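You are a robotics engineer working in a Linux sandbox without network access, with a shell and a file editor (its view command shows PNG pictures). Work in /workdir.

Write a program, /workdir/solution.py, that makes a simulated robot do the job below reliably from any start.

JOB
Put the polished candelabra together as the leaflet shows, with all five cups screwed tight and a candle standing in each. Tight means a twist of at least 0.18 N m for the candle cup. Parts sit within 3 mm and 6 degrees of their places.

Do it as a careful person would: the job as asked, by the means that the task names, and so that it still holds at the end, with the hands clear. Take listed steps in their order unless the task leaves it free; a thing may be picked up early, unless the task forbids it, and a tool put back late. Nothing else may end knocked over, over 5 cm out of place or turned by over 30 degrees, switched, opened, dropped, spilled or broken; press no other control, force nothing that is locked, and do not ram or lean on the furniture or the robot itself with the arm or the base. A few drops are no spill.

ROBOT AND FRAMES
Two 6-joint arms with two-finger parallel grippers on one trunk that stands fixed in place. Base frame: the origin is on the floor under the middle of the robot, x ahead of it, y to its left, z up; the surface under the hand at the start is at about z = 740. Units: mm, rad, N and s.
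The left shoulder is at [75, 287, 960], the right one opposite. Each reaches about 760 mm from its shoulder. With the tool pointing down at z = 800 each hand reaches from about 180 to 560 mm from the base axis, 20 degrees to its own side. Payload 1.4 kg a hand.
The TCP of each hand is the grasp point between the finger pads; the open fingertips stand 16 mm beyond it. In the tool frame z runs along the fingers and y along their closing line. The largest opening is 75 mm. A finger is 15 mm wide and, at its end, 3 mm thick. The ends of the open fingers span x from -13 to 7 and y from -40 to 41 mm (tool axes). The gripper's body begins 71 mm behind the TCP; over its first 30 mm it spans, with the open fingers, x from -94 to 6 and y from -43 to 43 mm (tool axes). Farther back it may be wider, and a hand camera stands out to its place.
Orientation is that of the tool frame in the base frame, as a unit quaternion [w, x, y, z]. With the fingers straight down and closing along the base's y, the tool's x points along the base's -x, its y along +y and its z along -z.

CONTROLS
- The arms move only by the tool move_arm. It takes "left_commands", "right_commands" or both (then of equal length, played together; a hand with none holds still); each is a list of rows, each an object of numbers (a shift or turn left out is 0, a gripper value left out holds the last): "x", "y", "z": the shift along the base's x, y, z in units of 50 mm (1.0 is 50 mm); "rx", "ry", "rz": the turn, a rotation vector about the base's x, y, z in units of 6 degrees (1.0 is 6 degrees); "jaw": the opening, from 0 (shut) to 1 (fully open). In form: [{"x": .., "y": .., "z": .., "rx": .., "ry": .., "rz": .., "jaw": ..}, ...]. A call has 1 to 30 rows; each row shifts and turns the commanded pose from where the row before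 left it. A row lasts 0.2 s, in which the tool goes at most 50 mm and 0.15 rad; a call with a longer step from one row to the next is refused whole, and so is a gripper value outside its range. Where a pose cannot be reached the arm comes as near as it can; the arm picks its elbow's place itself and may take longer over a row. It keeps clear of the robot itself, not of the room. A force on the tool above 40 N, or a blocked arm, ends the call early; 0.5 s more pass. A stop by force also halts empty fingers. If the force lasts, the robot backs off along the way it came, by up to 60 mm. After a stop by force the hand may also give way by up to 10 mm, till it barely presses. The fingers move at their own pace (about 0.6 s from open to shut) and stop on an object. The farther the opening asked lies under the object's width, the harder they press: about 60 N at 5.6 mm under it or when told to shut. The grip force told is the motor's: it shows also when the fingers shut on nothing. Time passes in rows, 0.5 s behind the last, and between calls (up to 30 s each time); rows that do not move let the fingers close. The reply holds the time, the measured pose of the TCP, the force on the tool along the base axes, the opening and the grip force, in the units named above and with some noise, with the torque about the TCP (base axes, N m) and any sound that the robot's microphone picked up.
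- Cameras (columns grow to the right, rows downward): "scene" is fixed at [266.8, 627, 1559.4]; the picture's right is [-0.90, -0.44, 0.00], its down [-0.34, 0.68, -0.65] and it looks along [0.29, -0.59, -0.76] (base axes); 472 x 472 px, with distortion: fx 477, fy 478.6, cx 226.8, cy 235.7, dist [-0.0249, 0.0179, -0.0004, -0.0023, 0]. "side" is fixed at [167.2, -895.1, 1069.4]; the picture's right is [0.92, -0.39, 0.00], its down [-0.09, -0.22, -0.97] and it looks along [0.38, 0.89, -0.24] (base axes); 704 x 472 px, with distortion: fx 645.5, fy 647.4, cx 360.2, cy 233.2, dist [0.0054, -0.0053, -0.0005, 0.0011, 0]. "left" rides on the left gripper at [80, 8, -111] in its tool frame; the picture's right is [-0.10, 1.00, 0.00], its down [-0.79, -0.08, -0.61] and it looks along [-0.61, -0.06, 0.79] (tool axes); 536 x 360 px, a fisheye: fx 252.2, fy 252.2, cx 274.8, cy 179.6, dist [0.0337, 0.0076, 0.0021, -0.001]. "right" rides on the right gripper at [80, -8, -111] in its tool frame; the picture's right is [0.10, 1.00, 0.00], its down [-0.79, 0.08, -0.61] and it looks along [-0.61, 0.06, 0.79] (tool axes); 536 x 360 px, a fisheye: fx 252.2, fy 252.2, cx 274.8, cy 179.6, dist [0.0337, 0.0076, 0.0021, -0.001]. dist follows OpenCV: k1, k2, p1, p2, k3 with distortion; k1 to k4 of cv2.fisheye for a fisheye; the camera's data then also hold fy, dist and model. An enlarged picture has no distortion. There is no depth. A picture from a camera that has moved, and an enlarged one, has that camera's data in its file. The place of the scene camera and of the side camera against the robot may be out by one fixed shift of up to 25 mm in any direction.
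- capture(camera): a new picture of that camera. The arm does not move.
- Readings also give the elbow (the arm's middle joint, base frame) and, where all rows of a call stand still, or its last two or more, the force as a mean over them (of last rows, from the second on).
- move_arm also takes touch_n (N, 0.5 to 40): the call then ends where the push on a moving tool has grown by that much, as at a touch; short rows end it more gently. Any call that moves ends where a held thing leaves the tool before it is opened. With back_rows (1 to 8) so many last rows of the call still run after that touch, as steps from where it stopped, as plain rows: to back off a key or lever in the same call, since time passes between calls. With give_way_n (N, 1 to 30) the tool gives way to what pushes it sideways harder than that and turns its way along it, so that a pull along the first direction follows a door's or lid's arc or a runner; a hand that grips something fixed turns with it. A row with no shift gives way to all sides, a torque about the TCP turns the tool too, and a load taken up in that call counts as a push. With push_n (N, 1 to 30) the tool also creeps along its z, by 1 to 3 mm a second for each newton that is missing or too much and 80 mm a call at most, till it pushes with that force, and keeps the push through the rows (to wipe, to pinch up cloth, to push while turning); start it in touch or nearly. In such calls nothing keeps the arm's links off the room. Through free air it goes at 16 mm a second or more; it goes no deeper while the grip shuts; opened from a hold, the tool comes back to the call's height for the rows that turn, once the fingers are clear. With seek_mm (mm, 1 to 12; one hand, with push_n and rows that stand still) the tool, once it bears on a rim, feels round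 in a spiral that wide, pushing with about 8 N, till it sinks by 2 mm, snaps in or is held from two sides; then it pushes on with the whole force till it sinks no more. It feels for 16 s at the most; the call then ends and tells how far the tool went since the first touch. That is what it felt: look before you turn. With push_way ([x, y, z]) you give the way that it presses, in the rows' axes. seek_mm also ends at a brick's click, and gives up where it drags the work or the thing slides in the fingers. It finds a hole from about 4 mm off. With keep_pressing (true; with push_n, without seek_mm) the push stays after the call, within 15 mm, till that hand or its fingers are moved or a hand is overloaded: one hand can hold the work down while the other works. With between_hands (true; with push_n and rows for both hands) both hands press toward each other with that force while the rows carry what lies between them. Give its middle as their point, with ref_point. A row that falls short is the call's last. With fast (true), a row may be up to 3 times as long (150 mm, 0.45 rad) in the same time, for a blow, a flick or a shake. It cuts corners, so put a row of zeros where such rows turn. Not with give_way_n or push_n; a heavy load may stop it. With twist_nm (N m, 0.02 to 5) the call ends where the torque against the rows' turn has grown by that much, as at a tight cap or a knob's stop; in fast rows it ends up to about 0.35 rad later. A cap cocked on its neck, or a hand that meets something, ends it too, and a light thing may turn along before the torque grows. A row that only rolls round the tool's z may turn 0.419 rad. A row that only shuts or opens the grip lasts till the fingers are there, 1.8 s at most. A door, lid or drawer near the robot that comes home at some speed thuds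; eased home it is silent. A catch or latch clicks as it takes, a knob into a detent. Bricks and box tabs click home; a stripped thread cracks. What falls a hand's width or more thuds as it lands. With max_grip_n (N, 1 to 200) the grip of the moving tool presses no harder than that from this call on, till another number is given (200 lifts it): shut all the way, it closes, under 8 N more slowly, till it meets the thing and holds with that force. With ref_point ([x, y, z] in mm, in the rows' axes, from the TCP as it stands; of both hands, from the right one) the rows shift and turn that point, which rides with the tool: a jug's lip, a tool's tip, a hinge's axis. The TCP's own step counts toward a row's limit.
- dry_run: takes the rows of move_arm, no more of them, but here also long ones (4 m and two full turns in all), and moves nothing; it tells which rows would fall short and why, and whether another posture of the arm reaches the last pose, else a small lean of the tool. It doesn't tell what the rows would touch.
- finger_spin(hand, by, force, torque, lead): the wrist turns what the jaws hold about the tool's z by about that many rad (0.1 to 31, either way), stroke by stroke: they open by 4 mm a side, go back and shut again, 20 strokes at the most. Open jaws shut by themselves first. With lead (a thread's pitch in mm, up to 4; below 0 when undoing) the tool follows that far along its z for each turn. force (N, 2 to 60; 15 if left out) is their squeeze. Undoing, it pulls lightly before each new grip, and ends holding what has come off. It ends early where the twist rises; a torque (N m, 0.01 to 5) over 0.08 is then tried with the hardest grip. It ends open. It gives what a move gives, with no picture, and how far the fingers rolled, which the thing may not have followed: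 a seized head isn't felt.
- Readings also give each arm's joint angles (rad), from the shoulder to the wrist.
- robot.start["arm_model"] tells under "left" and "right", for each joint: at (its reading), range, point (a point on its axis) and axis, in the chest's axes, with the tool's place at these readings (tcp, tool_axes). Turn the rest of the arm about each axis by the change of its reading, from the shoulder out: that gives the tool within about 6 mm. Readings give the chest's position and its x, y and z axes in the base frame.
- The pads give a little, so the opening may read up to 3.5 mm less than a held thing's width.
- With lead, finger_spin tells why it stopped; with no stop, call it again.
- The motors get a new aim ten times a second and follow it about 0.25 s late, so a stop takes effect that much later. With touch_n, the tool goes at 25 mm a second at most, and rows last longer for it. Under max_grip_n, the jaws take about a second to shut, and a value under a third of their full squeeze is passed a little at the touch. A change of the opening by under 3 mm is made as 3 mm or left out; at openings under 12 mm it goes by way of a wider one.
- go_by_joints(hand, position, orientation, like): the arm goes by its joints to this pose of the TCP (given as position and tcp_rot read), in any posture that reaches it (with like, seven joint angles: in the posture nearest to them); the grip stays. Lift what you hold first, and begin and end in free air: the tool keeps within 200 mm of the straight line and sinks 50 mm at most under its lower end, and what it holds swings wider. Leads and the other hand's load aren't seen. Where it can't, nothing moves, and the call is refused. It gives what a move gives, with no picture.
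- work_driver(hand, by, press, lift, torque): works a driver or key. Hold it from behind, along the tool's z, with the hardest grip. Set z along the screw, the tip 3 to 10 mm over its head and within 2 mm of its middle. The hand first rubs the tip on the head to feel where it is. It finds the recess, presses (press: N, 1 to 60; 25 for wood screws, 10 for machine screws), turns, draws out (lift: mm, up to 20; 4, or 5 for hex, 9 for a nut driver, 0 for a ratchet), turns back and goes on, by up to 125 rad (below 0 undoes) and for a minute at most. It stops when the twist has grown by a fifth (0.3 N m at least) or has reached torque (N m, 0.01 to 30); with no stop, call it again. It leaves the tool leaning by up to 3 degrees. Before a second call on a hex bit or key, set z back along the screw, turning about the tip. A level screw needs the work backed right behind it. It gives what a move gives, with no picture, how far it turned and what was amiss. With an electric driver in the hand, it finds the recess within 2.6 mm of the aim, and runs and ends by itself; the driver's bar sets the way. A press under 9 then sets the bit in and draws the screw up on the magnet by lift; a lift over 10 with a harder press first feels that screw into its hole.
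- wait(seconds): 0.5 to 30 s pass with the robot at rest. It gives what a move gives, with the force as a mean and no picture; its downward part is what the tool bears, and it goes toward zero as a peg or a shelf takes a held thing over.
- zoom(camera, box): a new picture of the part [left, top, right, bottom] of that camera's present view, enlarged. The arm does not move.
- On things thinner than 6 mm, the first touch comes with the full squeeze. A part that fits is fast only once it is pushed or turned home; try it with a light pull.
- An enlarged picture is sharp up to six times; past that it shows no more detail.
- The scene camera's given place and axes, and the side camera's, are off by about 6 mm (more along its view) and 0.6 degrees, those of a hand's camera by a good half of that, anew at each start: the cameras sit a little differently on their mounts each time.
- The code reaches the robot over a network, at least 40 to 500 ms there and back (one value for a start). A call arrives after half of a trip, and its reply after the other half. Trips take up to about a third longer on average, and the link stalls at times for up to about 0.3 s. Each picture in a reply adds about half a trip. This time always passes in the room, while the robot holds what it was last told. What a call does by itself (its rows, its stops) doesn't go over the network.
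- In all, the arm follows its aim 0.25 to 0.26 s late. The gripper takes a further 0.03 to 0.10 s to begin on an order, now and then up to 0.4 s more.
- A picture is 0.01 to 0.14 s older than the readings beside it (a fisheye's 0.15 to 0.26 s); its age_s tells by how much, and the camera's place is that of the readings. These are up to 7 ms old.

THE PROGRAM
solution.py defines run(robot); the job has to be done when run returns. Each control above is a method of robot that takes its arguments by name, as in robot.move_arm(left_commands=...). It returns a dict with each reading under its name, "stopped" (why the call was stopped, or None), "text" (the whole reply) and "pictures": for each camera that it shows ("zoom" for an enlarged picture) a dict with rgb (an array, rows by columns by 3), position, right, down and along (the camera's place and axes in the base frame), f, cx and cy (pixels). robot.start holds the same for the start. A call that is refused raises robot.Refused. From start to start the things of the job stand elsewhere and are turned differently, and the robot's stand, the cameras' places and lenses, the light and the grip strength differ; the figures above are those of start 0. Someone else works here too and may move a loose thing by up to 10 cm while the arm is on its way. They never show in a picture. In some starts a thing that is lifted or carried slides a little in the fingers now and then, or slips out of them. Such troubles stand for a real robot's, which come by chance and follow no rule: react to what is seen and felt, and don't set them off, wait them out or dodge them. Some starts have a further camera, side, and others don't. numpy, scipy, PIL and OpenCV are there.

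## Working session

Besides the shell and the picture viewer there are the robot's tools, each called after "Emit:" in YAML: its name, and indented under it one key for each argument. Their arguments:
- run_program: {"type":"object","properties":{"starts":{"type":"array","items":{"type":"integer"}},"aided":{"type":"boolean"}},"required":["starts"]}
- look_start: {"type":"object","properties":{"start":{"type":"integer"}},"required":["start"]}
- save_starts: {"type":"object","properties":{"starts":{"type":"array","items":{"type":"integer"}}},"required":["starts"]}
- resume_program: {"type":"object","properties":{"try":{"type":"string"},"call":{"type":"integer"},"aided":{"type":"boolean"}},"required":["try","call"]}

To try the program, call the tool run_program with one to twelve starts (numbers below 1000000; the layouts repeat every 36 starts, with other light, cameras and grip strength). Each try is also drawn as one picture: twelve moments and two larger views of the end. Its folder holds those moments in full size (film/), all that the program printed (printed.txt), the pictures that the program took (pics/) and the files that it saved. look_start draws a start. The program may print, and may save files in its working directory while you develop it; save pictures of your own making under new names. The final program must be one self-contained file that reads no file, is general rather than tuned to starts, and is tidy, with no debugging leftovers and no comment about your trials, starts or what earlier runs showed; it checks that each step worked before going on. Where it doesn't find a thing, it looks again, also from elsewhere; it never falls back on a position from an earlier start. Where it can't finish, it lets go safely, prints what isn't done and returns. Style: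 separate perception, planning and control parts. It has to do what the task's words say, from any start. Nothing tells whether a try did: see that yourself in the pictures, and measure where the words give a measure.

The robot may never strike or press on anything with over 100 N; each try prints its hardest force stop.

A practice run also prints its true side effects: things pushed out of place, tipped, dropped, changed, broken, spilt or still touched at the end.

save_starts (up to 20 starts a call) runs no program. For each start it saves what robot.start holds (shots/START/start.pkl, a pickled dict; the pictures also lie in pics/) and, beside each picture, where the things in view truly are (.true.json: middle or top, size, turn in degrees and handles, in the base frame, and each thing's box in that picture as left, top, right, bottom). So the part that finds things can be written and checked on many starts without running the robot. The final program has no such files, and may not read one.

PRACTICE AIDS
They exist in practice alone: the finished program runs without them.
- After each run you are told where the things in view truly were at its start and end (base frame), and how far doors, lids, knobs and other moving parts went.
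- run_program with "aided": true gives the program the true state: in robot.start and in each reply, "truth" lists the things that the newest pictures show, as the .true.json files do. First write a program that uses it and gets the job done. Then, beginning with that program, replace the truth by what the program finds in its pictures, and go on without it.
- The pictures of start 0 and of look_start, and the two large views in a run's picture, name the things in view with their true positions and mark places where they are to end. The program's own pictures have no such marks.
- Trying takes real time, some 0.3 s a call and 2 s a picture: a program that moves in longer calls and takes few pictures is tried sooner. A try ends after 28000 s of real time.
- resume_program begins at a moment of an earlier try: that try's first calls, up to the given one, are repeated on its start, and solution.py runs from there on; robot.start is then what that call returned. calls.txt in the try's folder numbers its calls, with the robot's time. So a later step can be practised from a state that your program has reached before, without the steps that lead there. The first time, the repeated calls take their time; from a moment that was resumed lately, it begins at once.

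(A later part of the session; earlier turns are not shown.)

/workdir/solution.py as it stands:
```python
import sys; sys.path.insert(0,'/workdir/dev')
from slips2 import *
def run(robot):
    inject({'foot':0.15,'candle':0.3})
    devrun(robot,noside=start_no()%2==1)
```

```bash
cd /workdir; cat dev/src/f_job.py
```

```text
class Finder:
    """Finds the parts at first, and again if one has been moved or dropped."""

    # What each hand looks for first, and from where: x, y, z, yaw and pitch as for a station.
    SIDES = {"right": ["tray"], "left": ["foot", "cross", "baluster", "collar", "sleeve"]}
    VIEWPOINTS = [(310, 250, 950, 0, 25), (320, 170, 950, -50, 15), (330, 330, 935, 25, 10)]
    AREA, TILE, ASIDES = np.array([(170, -580), (760, 520)]), 135, (0, 1, -1)

    def __init__(self, scene, mover):
        self.scene, self.mover = scene, mover
        self.parts = {kind: scene.add(kind, None, pose(), STILL)
                      for kinds in self.SIDES.values() for kind in kinds}
        for part in self.parts.values():
            part.lost = True
        for kind, (y, z) in TRAY_ROWS.items():
            for x in TRAY_COLUMNS:
                scene.add(kind, self.parts["tray"], pose(at=(x, y, z)), sigmas(0.4, 0.05, 0.004))

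    def cameras(self):
        """The cameras that may show the work as the hands now stand."""
        busy = self.mover.busy
        return ([self.scene.cameras[busy.side]] if busy else []) + self.scene.fixed

    def survey(self):
        """Find all things. Seeing them from several places also tells how each arm is off."""
        for side, kinds in self.SIDES.items():
            hand, camera = self.scene.hands[side], self.scene.cameras[side]
            self.scene.look(camera, [hand.fingers])
            for viewpoint in self.VIEWPOINTS:
                self.mover.travel(hand, self.mover.station(hand, *viewpoint))
                self.discover(camera, [self.parts[kind] for kind in kinds])
        self.mover.park()
        for camera in self.scene.fixed:
            self.discover(camera, self.parts.values())
        self.recover()

    def discover(self, camera, things):
        """Fit all that is known to a new picture; then look closely at, or for, some things."""
        scene, view = self.scene, self.scene.picture(camera)
        if scene.known():
            scene.observe(camera, view, scene.known())
        for thing in things:
            if thing.lost:
                search = scene.search(camera, view, self.AREA)
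                scene.identify(camera, thing, likeliest(search.standing(thing.kind, pose())))
            else:
                scene.look(camera, scene.family(thing))

    def recover(self):
        """Find all that is lost. If what a thing rested on has gone too, that comes first."""
        for thing in self.scene.things:
            if thing.lost:
                base = thing.base()
                if base is not thing and not any(self.scene.see(camera, base, sigmas(4, 0, 0))
                                                 for camera in self.cameras()):
                    self.find(base)
                self.find(thing)

    def find(self, thing):
        """Search for a thing at its haunts, and standing or fallen on the table and the tray."""
        scene, last = self.scene, thing.world()
        scene.lay(thing, last, 40)
        thing.lost = True
        for camera, middle in self.looks(last[:3, 3]):
            area = middle - self.TILE, middle + self.TILE
            poses = [T for T in [last] + thing.haunts if max(abs(T[:2, 3] - middle)) < self.TILE]
            view = scene.overview(camera, area)
            if view is not None:
                search = scene.search(camera, view, area)
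                poses += likeliest(search.standing(thing.kind, last) + search.fallen(thing.kind))
            scene.identify(camera, thing, poses, again=True)
            if sum(np.linalg.norm(thing.at() - blank) < 20 for blank in thing.blanks) > 1:
                thing.lost = True
            if not thing.lost:
                break
        else:
            raise Hopeless(f"the {thing.kind} is nowhere to be seen")
        if np.linalg.norm(thing.at() - last[:3, 3]) > 15:
            thing.tried = []
        if thing.seat and thing.seat.bears(within=7):
            thing.seat.fill(thing.seat.gap())

    def looks(self, point):
        """One camera after another, and the middle of the tile that it is to search.

        The tile round the point comes first, then the whole table; each from several sides.
        """
        low, high = self.AREA[0] + self.TILE, self.AREA[1] - self.TILE
        near = np.clip(point[:2], low, high)
        tiles = sorted((np.array([x, y]) for x in (low[0], 540) for y in np.linspace(
            low[1], high[1], 5)), key=lambda tile: np.linalg.norm(tile - near))
        yield from ((camera, near) for camera in self.views(np.r_[near, TABLE]))
        self.mover.park()
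        for tile in [near] + tiles:
            yield from ((camera, tile) for camera in self.scene.fixed)
        for aside, tile in product(self.ASIDES, tiles):
            yield from ((camera, tile) for camera in self.look_down(np.r_[tile, TABLE], aside))

    def views(self, point):
        """Cameras to look at a point with: as they stand, then brought over it from three sides."""
        yield from self.cameras()
        for aside in self.ASIDES:
            yield from self.look_down(point, aside)

    def look_down(self, point, aside):
        """Bring the camera of the nearest hand that can get there over a point."""
        for hand in by_distance(self.scene.hands.values(), point):
            goal = vantage(hand, point, aside, Obstacles(self.scene, hand.held))
            if goal is not None:
                try:
                    self.mover.travel(hand, goal)
                    return [self.scene.cameras[hand.side]]
                except Trouble:
                    self.mover.back_off()
        return []


class Handler:
    """Takes things, puts them down, and lowers them onto their seats."""

    SLIDE = np.array([4, 0.2, 4, 0.02, 0.12, 0.03])
    TRIES_PER_HOLD = 4

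    def __init__(self, scene, mover, finder):
        self.scene, self.mover, self.finder = scene, mover, finder
        self.hands = list(scene.hands.values())
        self.work_spot, self.tries = None, 0

    def look(self, hand, things, points=None, slack=None):
        return self.scene.look(self.scene.cameras[hand.side], things, points, slack)

    def see(self, hand, thing, slack):
        return self.scene.see(self.scene.cameras[hand.side], thing, slack)

    def expect(self, hand, thing, slack):
        """A thing has to be where it is believed to be, if the hand's camera can show that."""
        if not (self.see(hand, thing, slack)
                or self.scene.hidden(self.scene.cameras[hand.side], thing)):
            thing.blanks.append(thing.at().copy())
            lose(thing, "is not where it was")

    def stack(self):
        return self.scene.family(self.finder.parts["foot"])

    def stack_slack(self):
        """The foot may have been pushed along, and the cross turned on its rod."""
        return {thing: sigmas(3, 0, 0) if thing.kind == "foot" else sigmas(0, 0, 0.01, 0.12)
                for thing in self.stack() if thing.kind in ("foot", "cross")}

    def take(self, thing, seat):
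        """Get a thing into a hand, held to suit its seat. Gives the hand and its yaw there."""
        for _ in range(8):
            self.finder.recover()
            obstacles = Obstacles(self.scene, thing)
            holder = next((hand for hand in self.hands if hand.held), None)
            if holder and holder.held is thing and self.tries < self.TRIES_PER_HOLD:
                yaw = plan_put(holder, seat, upright_pitch(holder.hold()), obstacles)[1]
                if yaw is not None:
                    self.tries += 1
                    return holder, yaw
            plan = (not holder and is_upright(thing.world())
                    and plan_take(self.hands, thing.world(), seat, obstacles, thing.tried))
            if holder:
                self.put_aside(holder)
            elif plan:
                self.pick_up(thing, *plan)
            else:
                self.rescue(thing, seat)
        raise Trouble(f"the {thing.kind} cannot be held as it has to be")

    def grasp(self, thing, hand, pitch, yaw):
        """Come down over a thing, looking at it on the way, and shut the fingers on it."""
        grip = GRIPS[thing.kind]
        spin = 0.1 * (thing.kind == "cross" or not is_upright(thing.world()))

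        def over(height):
            T = grip.tool(thing.world(), yaw, pitch, self.scene.level(thing.at()))
            return shifted(T, height * UP)

        thing.tried.append(yaw)
        self.mover.travel(hand, over(grip.hover), jaw=grip.opening)
        thing.loosen(sigmas(0.5, 0, 0))
        self.expect(hand, thing, sigmas(5, 0, 0, spin))
        hand.settle(over(grip.hover), within=2.5)
        hand.lower(over(2), step=5, force=20)
        self.expect(hand, thing, sigmas(3, 0, 0))
        if hand.pose()[2, 3] > over(7)[2, 3]:
            raise Trouble(f"the hand does not get down to the {thing.kind}")
        hand.settle(over(0), within=0.8)
        thing.haunts = [thing.world()]
        self.close_on(hand, thing)
        thing.tried, thing.blanks = [], []

    def close_on(self, hand, thing):
        hand.shut(GRIPS[thing.kind].force)
        if not hand.holds(thing.kind):
            lose(thing, "is not between the fingers")
        thing.hand_over(hand.fingers)
        thing.set_offset(1, 0.0, 0.15)
        hand.held = thing

    def pick_up(self, thing, hand, pitch, yaw):
        self.grasp(thing, hand, pitch, yaw)
        self.tries = 0
        thing.loosen([0.4, 0.1, 0.3, 0.008, 0.015, 0.01])
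        top = shifted(hand.pose(), GRIPS[thing.kind].lift * UP)
        hand.move(top, step=10)
        self.mover.check_hold(hand)
        hand.settle(top, within=2.5, tries=2)
        self.look_at_held(hand)

    def look_at_held(self, hand):
        self.mover.check_hold(hand)
        hand.held.loosen(self.SLIDE / 20)
        if not self.see(hand, hand.held, self.SLIDE):
            self.see(hand, hand.held, 3 * self.SLIDE)

    def set_down(self, hand, place):
        """Put the held thing on the table in this pose, let go, and see how it comes to rest."""
        thing, grip = hand.held, GRIPS[hand.held.kind]

        def over(height):
            return shifted(kept_above(place @ inverse(hand.hold()), TABLE), height * UP)

        self.mover.travel(hand, over(15))
        self.look_at_held(hand)
        hand.settle(over(5), within=1.5)
        if hand.miss(over(5)) > 8:
            raise Trouble(f"the {thing.kind} does not get down to the table")
        hand.move(shifted(hand.pose(), -(5 + grip.sag) * UP), step=2)
        hand.held, T = None, thing.world()
        standing = pose(turn(heading(T[:3, 0]) * UP), np.r_[T[:2, 3], TABLE])
        self.scene.lay(thing, standing if is_upright(T) else T, 3)
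        hand.open()
        hand.move(shifted(hand.pose(), (grip.hover + grip.sag) * UP), step=20)
        thing.lost = not (is_upright(T) and any(self.scene.see(camera, thing, sigmas(8, 0, 0))
                                                for camera in self.finder.cameras()))

    def free_spots(self, thing, obstacles):
        return free_spots(self.scene, thing.at(), self.work_spot, obstacles)

    def put_aside(self, hand):
        self.look_at_held(hand)
        obstacles = Obstacles(self.scene, hand.held)
        place = plan_aside(hand, self.free_spots(hand.held, obstacles), obstacles)
        if place is None:
            raise Trouble(f"there is no room to put the {hand.held.kind} down")
        self.set_down(hand, place)

    def empty_hands(self):
        for hand in self.hands:
            if hand.held:
                self.put_aside(hand)

    def rescue(self, thing, seat=None):
        """Stand a fallen thing up, or bring one that is hard to get at into the open."""
        obstacles = Obstacles(self.scene, thing)
        plan = plan_rescue(self.hands, thing, seat, self.free_spots(thing, obstacles), obstacles)
        if plan is None:
            lose(thing, "lies so that no hand can stand it up")
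        hand, pitch, yaw, place = plan
        self.pick_up(thing, hand, pitch, yaw)
        self.tries = self.TRIES_PER_HOLD
        self.set_down(hand, place)

    def align(self, hand, seat, yaw):
        """Bring the held thing right over its seat. Gives the tool's pose for any height."""
        thing, stack = hand.held, self.stack()

        def over(height):
            return hand.carrying(seat.point(height), seat.bearer.axis(), yaw)

        self.mover.travel(hand, over(seat.entry + 18))
        thing.haunts = thing.haunts[:1] + seat.landings(thing)
        self.look_at_held(hand)
        if not any(self.scene.look(camera, stack, slack=self.stack_slack())
                   for camera in self.finder.cameras()):
            lose(stack[0], "is not where it was")
        hand.move(over(seat.entry + 4), step=10)
        mouth = seat.point(seat.entry + HUB_BOTTOM * (thing.kind == "cross"))
        near = mouth + box((-25, 25), (-25, 25), (-25, 25))
        for camera in self.scene.fixed:
            self.scene.look(camera, [thing] + stack, near)
        for _ in range(5):
            self.mover.check_hold(hand)
            fit = self.look(hand, [thing] + stack, near, {thing: self.SLIDE})
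            if fit is None or not fit.shows(*stack):
                raise Trouble(f"the place of the {thing.kind} does not show")
            if (np.linalg.norm(seat.offset(thing)[:2]) < 0.6
                    and hand.miss(over(seat.entry + 3)) < 1.2):
                break
            hand.settle(over(seat.entry + 3), within=0.4, tries=3)
        if np.linalg.norm(seat.offset(thing)[:2]) > 3:
            raise Trouble(f"the {thing.kind} does not get over its place")
        return over

    def insert(self, seat):
        """Take a seat's thing and lower it onto that. Gives the hand, which still holds it."""
        thing = seat.thing
        hand, yaw = self.take(thing, seat)
        over = self.align(hand, seat, yaw)

        def sink(height, short):
            here = seat.offset(thing)[2]
            hand.lower(shifted(hand.pose(), (height - here) * seat.bearer.axis()), 2.5, force=12)
            self.mover.check_hold(hand)
            if seat.offset(thing)[2] > height + short:
                raise Trouble(f"the {thing.kind} does not go down")

        if seat.entry > 30:
            sink(seat.entry - 25, short=7)
            hand.lower(over(5), step=5, force=15)
        sink(seat.rest - 2, short=5)
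        return hand

    def leave_on(self, hand, seat, height=0.0):
        """From now on the held thing counts as resting on its seat."""
        hand.held = None
        seat.fill(height)
        for frame, sigma in self.stack_slack().items():
            frame.loosen(sigma / 10)

    def withdraw(self, hand, seat):
        """Open, rise clear of the thing on a seat, and see that it sits there."""
        grip = GRIPS[seat.kind]
        rise = seat.entry + 18 if seat.kind in STACK else grip.hover - 8
        hand.move(shifted(hand.pose(), rise * UP), step=20, jaw=grip.opening)
        self.confirm(seat)

    def confirm(self, seat):
        thing = seat.thing
        points = thing.centre() + 1.6 * (thing.cloud() - thing.centre())
        slack = {**self.stack_slack(), thing: sigmas(1.5, 4, 0.06)}
        for camera in self.finder.views(thing.centre()):
            fit = self.scene.look(camera, self.stack(), points, slack)
            if fit and fit.shows(thing) and seat.bears(within=2.5):
                return
        lose(thing, "does not sit in its place")


# ======================================================================================
# The job
# ======================================================================================

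class Job:
    """The leaflet's steps. Each can be begun anew from wherever trouble has left it."""

    TRIES = 10
    TIGHT_ENOUGH, TIGHT_AIM = 0.24, 0.30

    def __init__(self, robot):
        link, belief = Link(robot), Belief()
        self.scene = Scene(link, belief, {side: Hand(link, belief, side)
                                          for side in ("left", "right")})
        self.mover = Mover(self.scene)
        self.finder = Finder(self.scene, self.mover)
        self.handler = Handler(self.scene, self.mover, self.finder)
        self.foot, self.cross = self.finder.parts["foot"], self.finder.parts["cross"]

    def attempt(self, step, *arguments):
        """Do a step; after trouble, back off and try it again."""
        for left in reversed(range(self.TRIES)):
            try:
                return step(*arguments)
            except Trouble as trouble:
                self.mover.back_off()
                if not left or isinstance(trouble, Hopeless):
                    raise

    def loose_things(self):
        stack = self.handler.stack()
        return [thing for thing in self.scene.things if thing not in stack]

    def stand_foot(self):
        """Stand the foot where both hands can work over it, unless it is still there."""
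        handler, foot = self.handler, self.foot
        self.finder.recover()
        if (handler.work_spot is not None and foot.parent is None
                and np.linalg.norm(foot.at() - handler.work_spot) < 20):
            return
        handler.work_spot = spot = work_spot(self.loose_things(), handler.hands)
        table = Frame(self.scene.belief, None, pose(), STILL)
        seat = Seat("foot", table, spot, GRIPS["foot"].hover - 18)
        hand, yaw = handler.take(foot, seat)
        handler.set_down(hand, hand.carrying(spot, UP, yaw) @ hand.hold())
        self.finder.recover()

    def make_room(self):
        """Move away what stands so near the foot that the cross's arms would be in the way."""
        self.handler.empty_hands()
        for thing in self.loose_things():
            self.finder.recover()
            if (thing.kind not in ("tray", "cross")
                    and np.linalg.norm((thing.at() - self.foot.at())[:2]) < 150):
                self.handler.rescue(thing)

    def prepare(self, seat):
        """Find what is lost, and choose the thing for a seat."""
        self.finder.recover()
        if seat.thing is None:
            seat.thing = min((thing for thing in self.loose_things() if thing.kind == seat.kind),
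                             key=lambda thing: np.linalg.norm(thing.at() - self.foot.at()))
            seat.thing.seat = seat
        if self.cross.parent is not self.foot:
            self.stand_foot()

    def mount(self, seat):
        self.prepare(seat)
        if not seat.filled():
            hand = self.handler.insert(seat)
            self.handler.leave_on(hand, seat)
            self.handler.withdraw(hand, seat)

    def check(self, seat):
        """See once more that a thing sits on its seat; if it does not, it is put there."""
        if seat.filled() and seat.thing in self.scene.known():
            self.handler.confirm(seat)
        self.mount(seat)

    def screw_on(self, seat):
        """Set a cup on its stud and turn it tight. Once it is on, it is never lifted again."""
        self.prepare(seat)
        hand = self.grip_again(seat) if seat.filled() else self.handler.insert(seat)
        try:
            self.turn_home(hand, seat)
        finally:
            if hand.held:
                self.handler.leave_on(hand, seat, seat.gap())
        self.handler.withdraw(hand, seat)

    def grip_again(self, seat):
        for hand in by_distance(self.handler.hands, seat.point()):
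            pitch, low, high = plan_strokes(hand, seat, Obstacles(self.scene, seat.thing))
            if high - low > 1:
                self.handler.grasp(seat.thing, hand, pitch, (low + high) / 2)
                return hand
        raise Hopeless("no hand can turn the cup")

    def turn_home(self, hand, seat):
        handler, cup, grip = self.handler, seat.thing, GRIPS["cup"]
        pitch, low, high = plan_strokes(hand, seat, Obstacles(self.scene, cup))
        if high - low < 0.5:
            raise Trouble("the hand has no room to turn the cup")
        idle = [0.07]
        for _ in range(int(45 / (high - low))):
            angle = min(0.0, low - hand.yaw())
            if not hand.move(*hand.arc(cup.at(), seat.bearer.axis(), angle), twist_nm=0.12):
                idle.append(hand.value("torque")[2])
            elif self.tighten(hand, seat, low, np.median(idle)):
                return handler.leave_on(hand, seat)
            handler.leave_on(hand, seat, seat.gap())
            hand.move(*hand.arc(cup.at(), seat.bearer.axis(), high - hand.yaw()), jaw=grip.opening)
            handler.look(hand, handler.stack(), cup.cloud(), handler.stack_slack())
            hand.settle(grip.tool(cup.world(), high, pitch), within=1.0)
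            handler.close_on(hand, cup)
        raise Trouble("the cup does not get tight")

    def tighten(self, hand, seat, low, idle):
        """Turn on in small steps, pressing so that the foot stays put, and read the twist.

        idle is what the wrist reads when the cup turns freely. Tells if the cup is tight.
        """
        hand.shut(45)
        twists = [0.0]
        while hand.yaw() > low and len(twists) < 14:
            goal = turned_about(hand.pose(), hand.held.at(), -0.07 * seat.bearer.axis())
            hand.move(shifted(goal, -0.5 * UP))
            twists.append(hand.value("torque")[2] - idle)
            if min(twists[-2:]) > self.TIGHT_AIM:
                return True
            if len(twists) > 6 and max(twists[-3:]) < 0.08:
                return False
        return len(twists) > 10 and np.median(twists[-4:]) > self.TIGHT_ENOUGH

    def studs(self, kind, above, rest=0.0):
        """Seats on the five studs: the middle one, then those of the arms, the farthest first."""
        entry = ARM_STUD_TOP - ARM_SEAT - above
        arms = [Seat(kind, self.cross, ARM_RADIUS * flat(quarter) + (ARM_SEAT + above) * UP,
                     entry, rest) for quarter in QUARTERS]
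        root = self.scene.hands["right"].frame.chain.root
        arms.sort(key=lambda seat: -np.linalg.norm(seat.point() - root))
        return [Seat(kind, self.foot, (STACK_TOP + above) * UP, entry, rest)] + arms

    def steps(self):
        """The steps in the leaflet's order: a name, a method and its arguments."""
        yield "finding the parts", self.finder.survey
        yield "standing the foot", self.stand_foot
        for kind, height in STACK.items():
            if kind == "cross":
                yield "making room for the cross", self.make_room
            entry = ROD_TOP - height - HUB_BOTTOM * (kind == "cross")
            yield f"the {kind}", self.mount, Seat(kind, self.foot, height * UP, entry)
        for k, seat in enumerate(self.studs("pan", 0)):
            yield f"pan {k + 1} of 5", self.mount, seat
        # The middle cup comes first because it clamps the cross.
        cups = self.studs("cup", PAN_FLOOR, rest=3.5)
        for k, seat in enumerate(cups):
            yield f"cup {k + 1} of 5", self.screw_on, seat
        candles = [Seat("candle", seat.thing, CUP_FLOOR * UP, CUP_RIM - CUP_FLOOR)
                   for seat in cups[1:] + cups[:1]]
        for k, seat in enumerate(candles):
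            yield f"candle {k + 1} of 5", self.mount, seat
        for k, seat in enumerate(candles):
            yield f"checking candle {k + 1} of 5", self.check, seat
        yield "moving the hands clear", self.mover.park

    def let_go(self):
        """Put down what is held and move the hands clear, as far as that can be done."""
        with suppress(Trouble):
            self.handler.empty_hands()
            self.mover.park()


def run(robot):
    job = Job(robot)
    for name, *step in job.steps():
        try:
            job.attempt(*step)
        except Trouble as trouble:
            job.let_go()
            print(f"Not done: {name} and all that follows, because {trouble}.")
            return
    print("The candelabra is put together.")
```

```bash
cd /workdir; ls runs/029_start5{4,5,6,9}/ | head -120 | tr '\n' ' '; echo; cat dev/slips2.py; echo ------; cat dev/devjob.py; echo ------; cat dev/drops.py
```

```text
runs/029_start54/: calls.pkl calls.txt ck_findingparts.pkl ck_trouble1.pkl ck_trouble10.pkl ck_trouble2.pkl ck_trouble3.pkl ck_trouble4.pkl ck_trouble5.pkl ck_trouble6.pkl ck_trouble7.pkl ck_trouble8.pkl ck_trouble9.pkl film film.png log.txt ov pics printed.txt solution.py  runs/029_start55/: calls.pkl calls.txt ck_baluster.pkl ck_collar.pkl ck_cross.pkl ck_findingparts.pkl ck_makingroomforcross.pkl ck_pan1.pkl ck_pan2.pkl ck_pan3.pkl ck_pan4.pkl ck_pan5.pkl ck_sleeve.pkl ck_standingfoot.pkl ck_trouble1.pkl ck_trouble10.pkl ck_trouble11.pkl ck_trouble12.pkl ck_trouble13.pkl ck_trouble14.pkl ck_trouble15.pkl ck_trouble16.pkl ck_trouble17.pkl ck_trouble18.pkl ck_trouble19.pkl ck_trouble2.pkl ck_trouble3.pkl ck_trouble4.pkl ck_trouble5.pkl ck_trouble6.pkl ck_trouble7.pkl ck_trouble8.pkl ck_trouble9.pkl film film.png log.txt ov pics printed.txt solution.py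  runs/029_start56/: calls.pkl calls.txt ck_baluster.pkl ck_candle1.pkl ck_candle2.pkl ck_collar.pkl ck_cross.pkl ck_cup1.pkl ck_cup2.pkl ck_cup3.pkl ck_cup4.pkl ck_cup5.pkl ck_findingparts.pkl ck_makingroomforcross.pkl ck_pan1.pkl ck_pan2.pkl ck_pan3.pkl ck_pan4.pkl ck_pan5.pkl ck_sleeve.pkl ck_standingfoot.pkl ck_trouble1.pkl ck_trouble10.pkl ck_trouble11.pkl ck_trouble12.pkl ck_trouble13.pkl ck_trouble14.pkl ck_trouble15.pkl ck_trouble16.pkl ck_trouble17.pkl ck_trouble18.pkl ck_trouble2.pkl ck_trouble3.pkl ck_trouble4.pkl ck_trouble5.pkl ck_trouble6.pkl ck_trouble7.pkl ck_trouble8.pkl ck_trouble9.pkl film film.png log.txt ov pics printed.txt solution.py  runs/029_start59/: calls.pkl calls.txt ck_baluster.pkl ck_collar.pkl ck_cross.pkl ck_findingparts.pkl ck_makingroomforcross.pkl 
"dev: let things fall in mid-carry, at speed"
from drops import *
def inject(p={},default=0.4):
    rng=np.random.default_rng(start_no()+int(time.time())%1000)
    _pu=Handler.pick_up; _tr=Mover.travel; _pl=Hand.play
    def pick_up(self,thing,*a):
        _pu(self,thing,*a)
        if not getattr(thing,'used',0): thing.used=1; thing.slip=rng.random()<p.get(thing.kind,default)
    def travel(self,hand,goal,jaw=None):
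        th=hand.held
        if th and getattr(th,'slip',0): th.slip=0; S['slip']=hand.side
        return _tr(self,hand,goal,jaw)
    def play(self,rows,**o):
        if S.get('slip')==self.side and len(rows)>5:
            S['slip']=None; k=int(min(rng.uniform(1,14),rng.uniform(0.3,0.8)*len(rows)))
            rows=[dict(r) for r in rows[:k+3]]; rows[k]['jaw']=min(1.,(self.value('width')+12)/75)
            _pl(self,rows,**o); P('INJECT',self.held.kind,'row',k,'near',self.held.at()); return 'stopped: injected'
        return _pl(self,rows,**o)
    Handler.pick_up=pick_up; Mover.travel=travel; Hand.play=play
------
"dev: tracing and step checkpoints"
from harness import *
import traceback
def wrapm(cls,name,after=None,before=None):
    f=getattr(cls,name)
    def g(self,*a,**k):
        if before: before(self,*a,**k)
        r=f(self,*a,**k)
        if after: after(self,r,*a,**k)
        return r
    setattr(cls,name,g)
def P(*a): print(f"  [{S['n']}]",*a)
wrapm(Handler,'pick_up',lambda j,r,thing,h,pitch,yaw:P('took',thing.kind,h.side,'pitch %.0f/%.0f'%(np.degrees(pitch),np.degrees(upright_pitch(h.hold()))),'w',h.value('width'),'in hand',thing.local[:3,3],'axis',thing.axis()))
wrapm(Handler,'align',lambda j,r,h,seat,yaw:P('aligned',seat.offset(h.held)-seat.entry*UP,'doubt',np.sqrt(np.diag(j.scene.doubt(h.held,seat.bearer,h.held.at())))[:3],'in hand',h.held.local[:3,3]))
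wrapm(Handler,'insert',lambda j,h,seat:P('inserted',seat.offset(h.held),np.degrees(h.held.axis()[:2]),'F',h.value('wrist_force')))
wrapm(Handler,'confirm',lambda j,r,seat,*a:P('confirmed',seat.kind,seat.offset(seat.thing),'cross yaw %.0f'%np.degrees(heading(j.finder.parts['cross'].world()[:3,0])),'foot',j.finder.parts['foot'].at()[:2]))
wrapm(Handler,'put_aside',before=lambda j,h:P('ASIDE',h.held.kind))
wrapm(Handler,'rescue',before=lambda j,t,*a:P('RESCUE',t.kind,t.at(),t.axis()))
wrapm(Handler,'set_down',before=lambda j,h,T:P('set down',h.held.kind,T[:3,3],T[:3,2]))
wrapm(Finder,'find',lambda j,r,t:P('FOUND',t.kind,t.at(),t.axis(),'on seat' if t.parent else ''),lambda j,t:P('FIND',t.kind,t.at()))
_t=Job.tighten
def tighten(self,hand,seat,low,idle):
    n=len(S['calls']); y=hand.yaw(); r=_t(self,hand,seat,low,idle)
    P('TIGHTEN',r,'idle %.2f'%idle,'h %.1f'%seat.offset(hand.held)[2],'turn %.0f'%np.degrees(y-hand.yaw()),[c[3][hand.side+'_torque'][2] for c in S['calls'][n:] if c[1]=='move_arm'],'side',seat.offset(hand.held)[:2]); return r
Job.tighten=tighten
wrapm(Handler,'close_on',lambda j,r,h,thing:thing.kind=='cup' and P('gripped cup z %.1f'%thing.at()[2],thing.local[:3,3]))
_ps=core.plan_strokes
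def ps(*a):
    r=_ps(*a); P('strokes',np.degrees(r)); return r
core.plan_strokes=ps
_b=Mover.back_off
def back_off(self):
    P('TROUBLE',repr(sys.exc_info()[1]))
    if 'go down' not in repr(sys.exc_info()[1]) and 'job' in S: S['ntr']=S.get('ntr',0)+1; checkpoint(S['job'],self.scene.link,'trouble%d'%S['ntr'])
    return _b(self)
Mover.back_off=back_off
_steps=Job.steps
def steps(self):
    c=self.__dict__.setdefault('dev_seats',{})
    for name,f,*a in _steps(self):
        if a:
            old=c.setdefault(name,a[0])
            if old is not a[0]: a[0].__dict__=old.__dict__
        yield (name,f,*a)
Job.steps=steps
def devrun(robot,run=None,ck=None,until=None,noside=False,hook=None,after=None):
    quiet(); t0=time.time(); c0=time.process_time(); out='done'
    if run: job=restore(robot,run,ck)
    else:
        job=Job(robot); job.dev_done=[]
    if noside: job.scene.fixed=[c for c in job.scene.fixed if c.name!='side']
    S['job']=job; name='hook'
    try:
        if hook: hook(job)
        for name,*step in job.steps():
            if name in job.dev_done: continue
            print(f"STEP {name}")
            job.attempt(*step); job.dev_done.append(name)
            tag=name.replace(' of 5','').replace('the ','').replace(' ','')
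            if not tag.startswith('check'): checkpoint(job,job.scene.link,tag)
            if tag==until: break
        if after: after(job)
    except Trouble as e: out=f'GAVE UP at {name}: {e}'; job.let_go()
    except Exception: out=f'CRASH at {name}'; traceback.print_exc(file=sys.stdout)
    dump(); print('END',out,'real %.0f cpu %.0f'%(time.time()-t0,time.process_time()-c0),{k:(v[0],round(v[1])) for k,v in S['rt'].items()})
    print(out,file=sys.__stdout__)
------
"dev: drop things on purpose to try the search and the rescue"
from devjob import *
def start_no(): return int(os.getcwd().split('start')[-1])
def seat_for(job,kind):
    h={'collar':22,'baluster':42,'sleeve':106,'pan':140,'cup':143,'candle':157}[kind]
    return Seat(kind,job.foot,h*UP,max(ROD_TOP-h,12))
def drop(job,kind,height,lean,rng,share):
    H,M=job.handler,job.mover
    print(f'STEP drop {kind} {height} {lean} {share}')
    seat=seat_for(job,kind)
    cands=[t for t in job.loose_things() if t.kind==kind and not getattr(t,'used',0)]
    thing=min(cands,key=lambda t:np.linalg.norm(t.at()-job.foot.at())); thing.used=1; start=thing.at()
    hand,yaw=job.attempt(H.take,thing,seat)
    at=start+share*(job.foot.at()-start); at[2]=job.scene.level(at)+height
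    ob=Obstacles(job.scene,thing)
    for up in range(0,120,5):
        goal=hand.carrying(at+up*UP,UP,hand.yaw()); goal=turned_about(goal,at+up*UP,goal[:3,1]*lean*DEG)
        if ob.around(hand,goal,60)>6 and reach(hand,[goal])>0.03: break
    M.travel(hand,goal); P('DROPPING from',thing.at())
    hand.open(hand.value('width')+14); job.scene.link.call('wait',seconds=1.5)
    try: M.check_hold(hand)
    except Trouble: M.back_off()
    job.attempt(H.take,thing,seat)
    P('RECOVERED',kind)
    job.attempt(lambda:[H.put_aside(h) for h in H.hands if h.held]); job.attempt(job.finder.recover)
def scenario(plan):
    def after(job):
        rng=np.random.default_rng(start_no())
        for k,(kind,height,lean,share) in enumerate(plan):
            try: drop(job,kind,height,lean,rng,share)
            except Trouble as e:
                P('FAILED',kind,e)
                for t in list(job.scene.things):
                    if t.lost: job.scene.things.remove(t)
                job.let_go()
            checkpoint(job,job.scene.link,f'drop{k}')
    return after
```

```bash
cd /workdir; cat dev/harness.py; cat dev/build.py; ls dev
```

```text
"dev only: logging, overlays, checkpoints"
import core, pickle, os, time, cv2, numpy as np
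from core import *
from PIL import Image
np.set_printoptions(precision=2,suppress=True,linewidth=200)
import sys
def quiet(): sys.stdout=open('log.txt','w',buffering=1)
S=dict(n=0,truth={},fits=0,draw=True,calls=[])
_call=core.Link.call
def call(self,name,**k):
    t0=time.time(); r=_call(self,name,**k); rt=S.setdefault('rt',{}).setdefault(name,[0,0]); rt[0]+=1; rt[1]+=time.time()-t0; S['n']+=1; S['clock']=r.get('clock',S.get('clock'))
    if 'truth' in r:
        S['truth']=r['truth']; old=S.setdefault('seen',{}); held=[h.held.kind for h in self.hands if h.held]
        for t in r['truth']:
            kd=t['name'].split()[-1]
            if kd in('pan','candle','cup'): continue
            if kd in old and kd not in held and old[kd][1] and np.linalg.norm(np.subtract(t['centre'],old[kd][0]))>4: print(f"   [{S['n']}] TRUTH {kd} moved",old[kd][0],t['centre'],'tilt',t['tilt'])
            old[kd]=(t['centre'],kd not in held)
        for t in r['truth']:
            kd=t['name'].split()[-1]; key=(kd,*np.round(np.array(t['centre'])/8),round(t['tilt']/15))
            if t['tilt']>12 and kd not in held and key not in S.setdefault('tilted',set()): S['tilted'].add(key); print(f"   [{S['n']}] TRUTH {kd} tilted",t['centre'],t['tilt'],t['yaw'])
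    S['calls'].append((S['n'],name,k,{a:b for a,b in r.items() if a not in('pictures','text')}))
    if r.get('stopped'): print(f"   [{S['n']}] STOPPED:",r['stopped'].replace('; the commanded pose is now the measured one',''))
    extra=[l for l in r.get('text','').split('\n') if name not in('zoom','capture') and not l.startswith(('clock','left_','right_','chest','left joints','right joints','truth','stopped','stops so far'))]
    if extra: print(f"   [{S['n']}] {name}:",' | '.join(extra)[:400])
    return r
core.Link.call=call
def overlay(fit):
    im=fit.view.rgb.copy()
    for p in fit.outlines(fit.y)[0]: cv2.circle(im,(int(p[0]*16),int(p[1]*16)),9,(0,255,255) if fit.score>core.Scene.GOOD else (255,0,255),-1,cv2.LINE_AA,4)
    return im
def report(fit,tag):
    S['fits']+=1; kinds=[t.kind for t in fit.things]; d=(fit.spread@fit.y).reshape(-1,6)[0]
    print(f"   [{S['n']}] {tag} {'+'.join(kinds) if len(kinds)<3 else kinds[0]+'+%d'%(len(kinds)-1)} f={fit.view.focal[0]:.0f} score {fit.score:.2f}{' rest %.2f/%d'%(np.average(fit.scores[1:],0,fit.counts[1:]+1e-9),fit.counts[1:].sum()) if len(kinds)>1 and kinds[0] not in('foot','tray') else ''} n={int(fit.counts.sum())} chi={np.linalg.norm(fit.y):.1f} d={d[:3].round(1)} {np.degrees(d[3:]).round(1)}")
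    if S['draw']:
        os.makedirs('ov',exist_ok=True); cv2.imwrite(f"ov/{S['n']:04d}_{S['fits']:04d}_{kinds[0]}.jpg",overlay(fit)[...,::-1],[cv2.IMWRITE_JPEG_QUALITY,88])
_solve=core.Fit.solve
def solve(self,guesses=None):
    r=_solve(self,guesses); S.setdefault('recent',[]).append(self); del S['recent'][:-4]
    if S.get('ident') is not None: S['ident'].append(self)
    return r
core.Fit.solve=solve
_accept=core.Scene.accept
def accept(self,camera,fit):
    rec=[f for f in S['recent'] if f.view is fit.view]
    S['lastfit']=fit; report(fit,camera.name+(' SLIPPED(%.2f)'%rec[0].score if len(rec)>1 and fit is rec[-1] and S.get('ident') is None else '')); return _accept(self,camera,fit)
core.Scene.accept=accept
_observe=core.Scene.observe
def observe(self,camera,view,things,slack=None):
    r=_observe(self,camera,view,things,slack)
    if r is None and view is not None: report(S['recent'][-1],camera.name+' MISS')
    return r
core.Scene.observe=observe
_identify=core.Scene.identify
def identify(self,camera,thing,poses,**a):
    S['ident']=[]; r=_identify(self,camera,thing,poses,**a); fits=S['ident']; S['ident']=None
    for f in fits:
        if S['draw']: S['fits']+=1; os.makedirs('ov',exist_ok=True); cv2.imwrite(f"ov/{S['n']:04d}_{S['fits']:04d}_id_{f.score:.2f}.jpg",overlay(f)[...,::-1],[cv2.IMWRITE_JPEG_QUALITY,88])
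    if len(poses): print(f"   [{S['n']}] identify {thing.kind} by {camera.name}:",not thing.lost,[(T[:3,3].round().tolist(),round(float(T[2,2]))) for T in poses],[round(float(f.score),2) for f in fits],'->',(thing.at(),thing.axis()) if not thing.lost else '')
    return r
core.Scene.identify=identify
def truth(kind):
    return [(t['centre'],t['yaw'],t['tilt']) for t in S['truth'] if t['name'].endswith(kind)]
def checkpoint(obj,link,name):
    robot=link.robot; link.robot=None
    pickle.dump((obj,S['n']),open(f'ck_{name}.pkl','wb')); link.robot=robot; print(f"== checkpoint {name} after call {S['n']} clock {S.get('clock')}",flush=True)
def restore(robot,run,name,link=lambda o:o.scene.link):
    obj,n=pickle.load(open(f'/workdir/runs/{run}/ck_{name}.pkl','rb')); link(obj).robot=robot; S['n']=n; return obj
def dump(): pickle.dump(S['calls'],open('calls.pkl','wb'))
import glob,sys
src=''.join(open(f).read() for f in sorted(glob.glob('/workdir/dev/src/*.py')))
open('/workdir/dev/core.py','w').write(src.rstrip()+'\n')
if 'final' in sys.argv: open('/workdir/solution.py','w').write(src.rstrip()+'\n')
__pycache__
ba.pkl
base.py
breakaway.py
build.py
calls.py
core.py
devjob.py
drops.py
harness.py
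lg.sh
ov.py
prof0.py
replay.py
servo.py
slips.py
slips2.py
src
src_ctx6_backup
src_v1
sum.py
vis.py
```

```bash
cd /workdir; for s in 54 55 56 59; do echo == $s; grep -E "INJECT|TROUBLE|FOUND|RESCUE|END|checkpoint trouble" runs/029_start$s/log.txt | cut -c1-170 | tail -14; done; ls runs/029_start59/*.pkl | tr '\n' ' '
```

```text
== 54
== checkpoint trouble6 after call 131 clock 171.2
  [137] FOUND foot [325.55   4.72 752.03] [ 0.08 -0.2   0.98] 
  [144] TROUBLE Trouble('the foot is not between the fingers')
== checkpoint trouble7 after call 144 clock 188.3
  [150] FOUND foot [325.33   4.98 752.25] [ 0.09 -0.21  0.97] 
  [156] TROUBLE Trouble('the foot is not between the fingers')
== checkpoint trouble8 after call 156 clock 207.9
  [163] FOUND foot [324.49   4.99 752.81] [ 0.09 -0.2   0.97] 
  [169] TROUBLE Trouble('the foot is not between the fingers')
== checkpoint trouble9 after call 169 clock 223.6
  [176] FOUND foot [324.89   4.8  752.37] [ 0.09 -0.2   0.97] 
  [185] TROUBLE Trouble('the foot is not between the fingers')
== checkpoint trouble10 after call 185 clock 247.0
END GAVE UP at standing the foot: the foot is not between the fingers real 296 cpu 45 {'zoom': (87, 73), 'move_arm': (84, 132), 'capture': (17, 15)}
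== 55
== checkpoint trouble16 after call 495 clock 872.3
  [504] FOUND cup [ 338.5  -129.86  764.55] [ 0.96  0.29 -0.  ] 
  [504] RESCUE cup [ 338.5  -129.86  764.55] [ 0.96  0.29 -0.  ]
  [504] TROUBLE Trouble('the cup lies so that no hand can stand it up')
== checkpoint trouble17 after call 504 clock 882.8
  [513] FOUND cup [ 338.58 -129.72  764.51] [ 0.96  0.29 -0.  ] 
  [513] RESCUE cup [ 338.58 -129.72  764.51] [ 0.96  0.29 -0.  ]
  [513] TROUBLE Trouble('the cup lies so that no hand can stand it up')
== checkpoint trouble18 after call 513 clock 893.6
  [522] FOUND cup [ 338.55 -129.6   764.5 ] [ 0.96  0.29 -0.  ] 
  [522] RESCUE cup [ 338.55 -129.6   764.5 ] [ 0.96  0.29 -0.  ]
  [522] TROUBLE Trouble('the cup lies so that no hand can stand it up')
== checkpoint trouble19 after call 522 clock 904.2
END GAVE UP at cup 1 of 5: the cup lies so that no hand can stand it up real 1043 cpu 130 {'zoom': (246, 262), 'move_arm': (254, 590), 'capture': (25, 24)}
== 56
== checkpoint trouble15 after call 943 clock 1620.8
  [950] FOUND candle [ 514.71 -193.97  762.94] [ 0.95  0.31 -0.01] 
  [950] RESCUE candle [ 514.71 -193.97  762.94] [ 0.95  0.31 -0.01]
  [950] TROUBLE Trouble('the candle lies so that no hand can stand it up')
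== checkpoint trouble16 after call 950 clock 1625.1
  [957] FOUND candle [ 514.77 -193.96  763.01] [ 0.95  0.31 -0.01] 
  [957] RESCUE candle [ 514.77 -193.96  763.01] [ 0.95  0.31 -0.01]
  [957] TROUBLE Trouble('the candle lies so that no hand can stand it up')
== checkpoint trouble17 after call 957 clock 1629.4
  [964] FOUND candle [ 514.75 -193.97  763.04] [ 0.95  0.31 -0.01] 
  [964] RESCUE candle [ 514.75 -193.97  763.04] [ 0.95  0.31 -0.01]
  [964] TROUBLE Trouble('the candle lies so that no hand can stand it up')
== checkpoint trouble18 after call 964 clock 1633.7
END GAVE UP at candle 3 of 5: the candle lies so that no hand can stand it up real 2747 cpu 168 {'zoom': (364, 282), 'move_arm': (577, 2240), 'capture': (26, 21)}
== 59
== checkpoint trouble9 after call 311 clock 446.7
  [319] FOUND pan [465.37 -57.28 748.33] [-0. -0. -1.] 
  [319] RESCUE pan [465.37 -57.28 748.33] [-0. -0. -1.]
  [319] TROUBLE Trouble('the pan lies so that no hand can stand it up')
== checkpoint trouble10 after call 319 clock 451.4
  [327] FOUND pan [465.04 -57.34 748.32] [-0. -0. -1.] 
  [327] RESCUE pan [465.04 -57.34 748.32] [-0. -0. -1.]
  [327] TROUBLE Trouble('the pan lies so that no hand can stand it up')
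== checkpoint trouble11 after call 327 clock 456.2
  [335] FOUND pan [465.12 -57.39 748.4 ] [-0.01 -0.   -1.  ] 
  [335] RESCUE pan [465.12 -57.39 748.4 ] [-0.01 -0.   -1.  ]
  [335] TROUBLE Trouble('the pan lies so that no hand can stand it up')
== checkpoint trouble12 after call 335 clock 461.1
END GAVE UP at pan 2 of 5: the pan lies so that no hand can stand it up real 592 cpu 70 {'zoom': (148, 142), 'move_arm': (172, 325), 'capture': (18, 17)}
runs/029_start59/calls.pkl runs/029_start59/ck_baluster.pkl runs/029_start59/ck_collar.pkl runs/029_start59/ck_cross.pkl runs/029_start59/ck_findingparts.pkl runs/029_start59/ck_makingroomforcross.pkl runs/029_start59/ck_pan1.pkl runs/029_start59/ck_sleeve.pkl runs/029_start59/ck_standingfoot.pkl runs/029_start59/ck_trouble1.pkl runs/029_start59/ck_trouble10.pkl runs/029_start59/ck_trouble11.pkl runs/029_start59/ck_trouble12.pkl runs/029_start59/ck_trouble2.pkl runs/029_start59/ck_trouble3.pkl runs/029_start59/ck_trouble4.pkl runs/029_start59/ck_trouble5.pkl runs/029_start59/ck_trouble6.pkl runs/029_start59/ck_trouble7.pkl runs/029_start59/ck_trouble8.pkl runs/029_start59/ck_trouble9.pkl 
```

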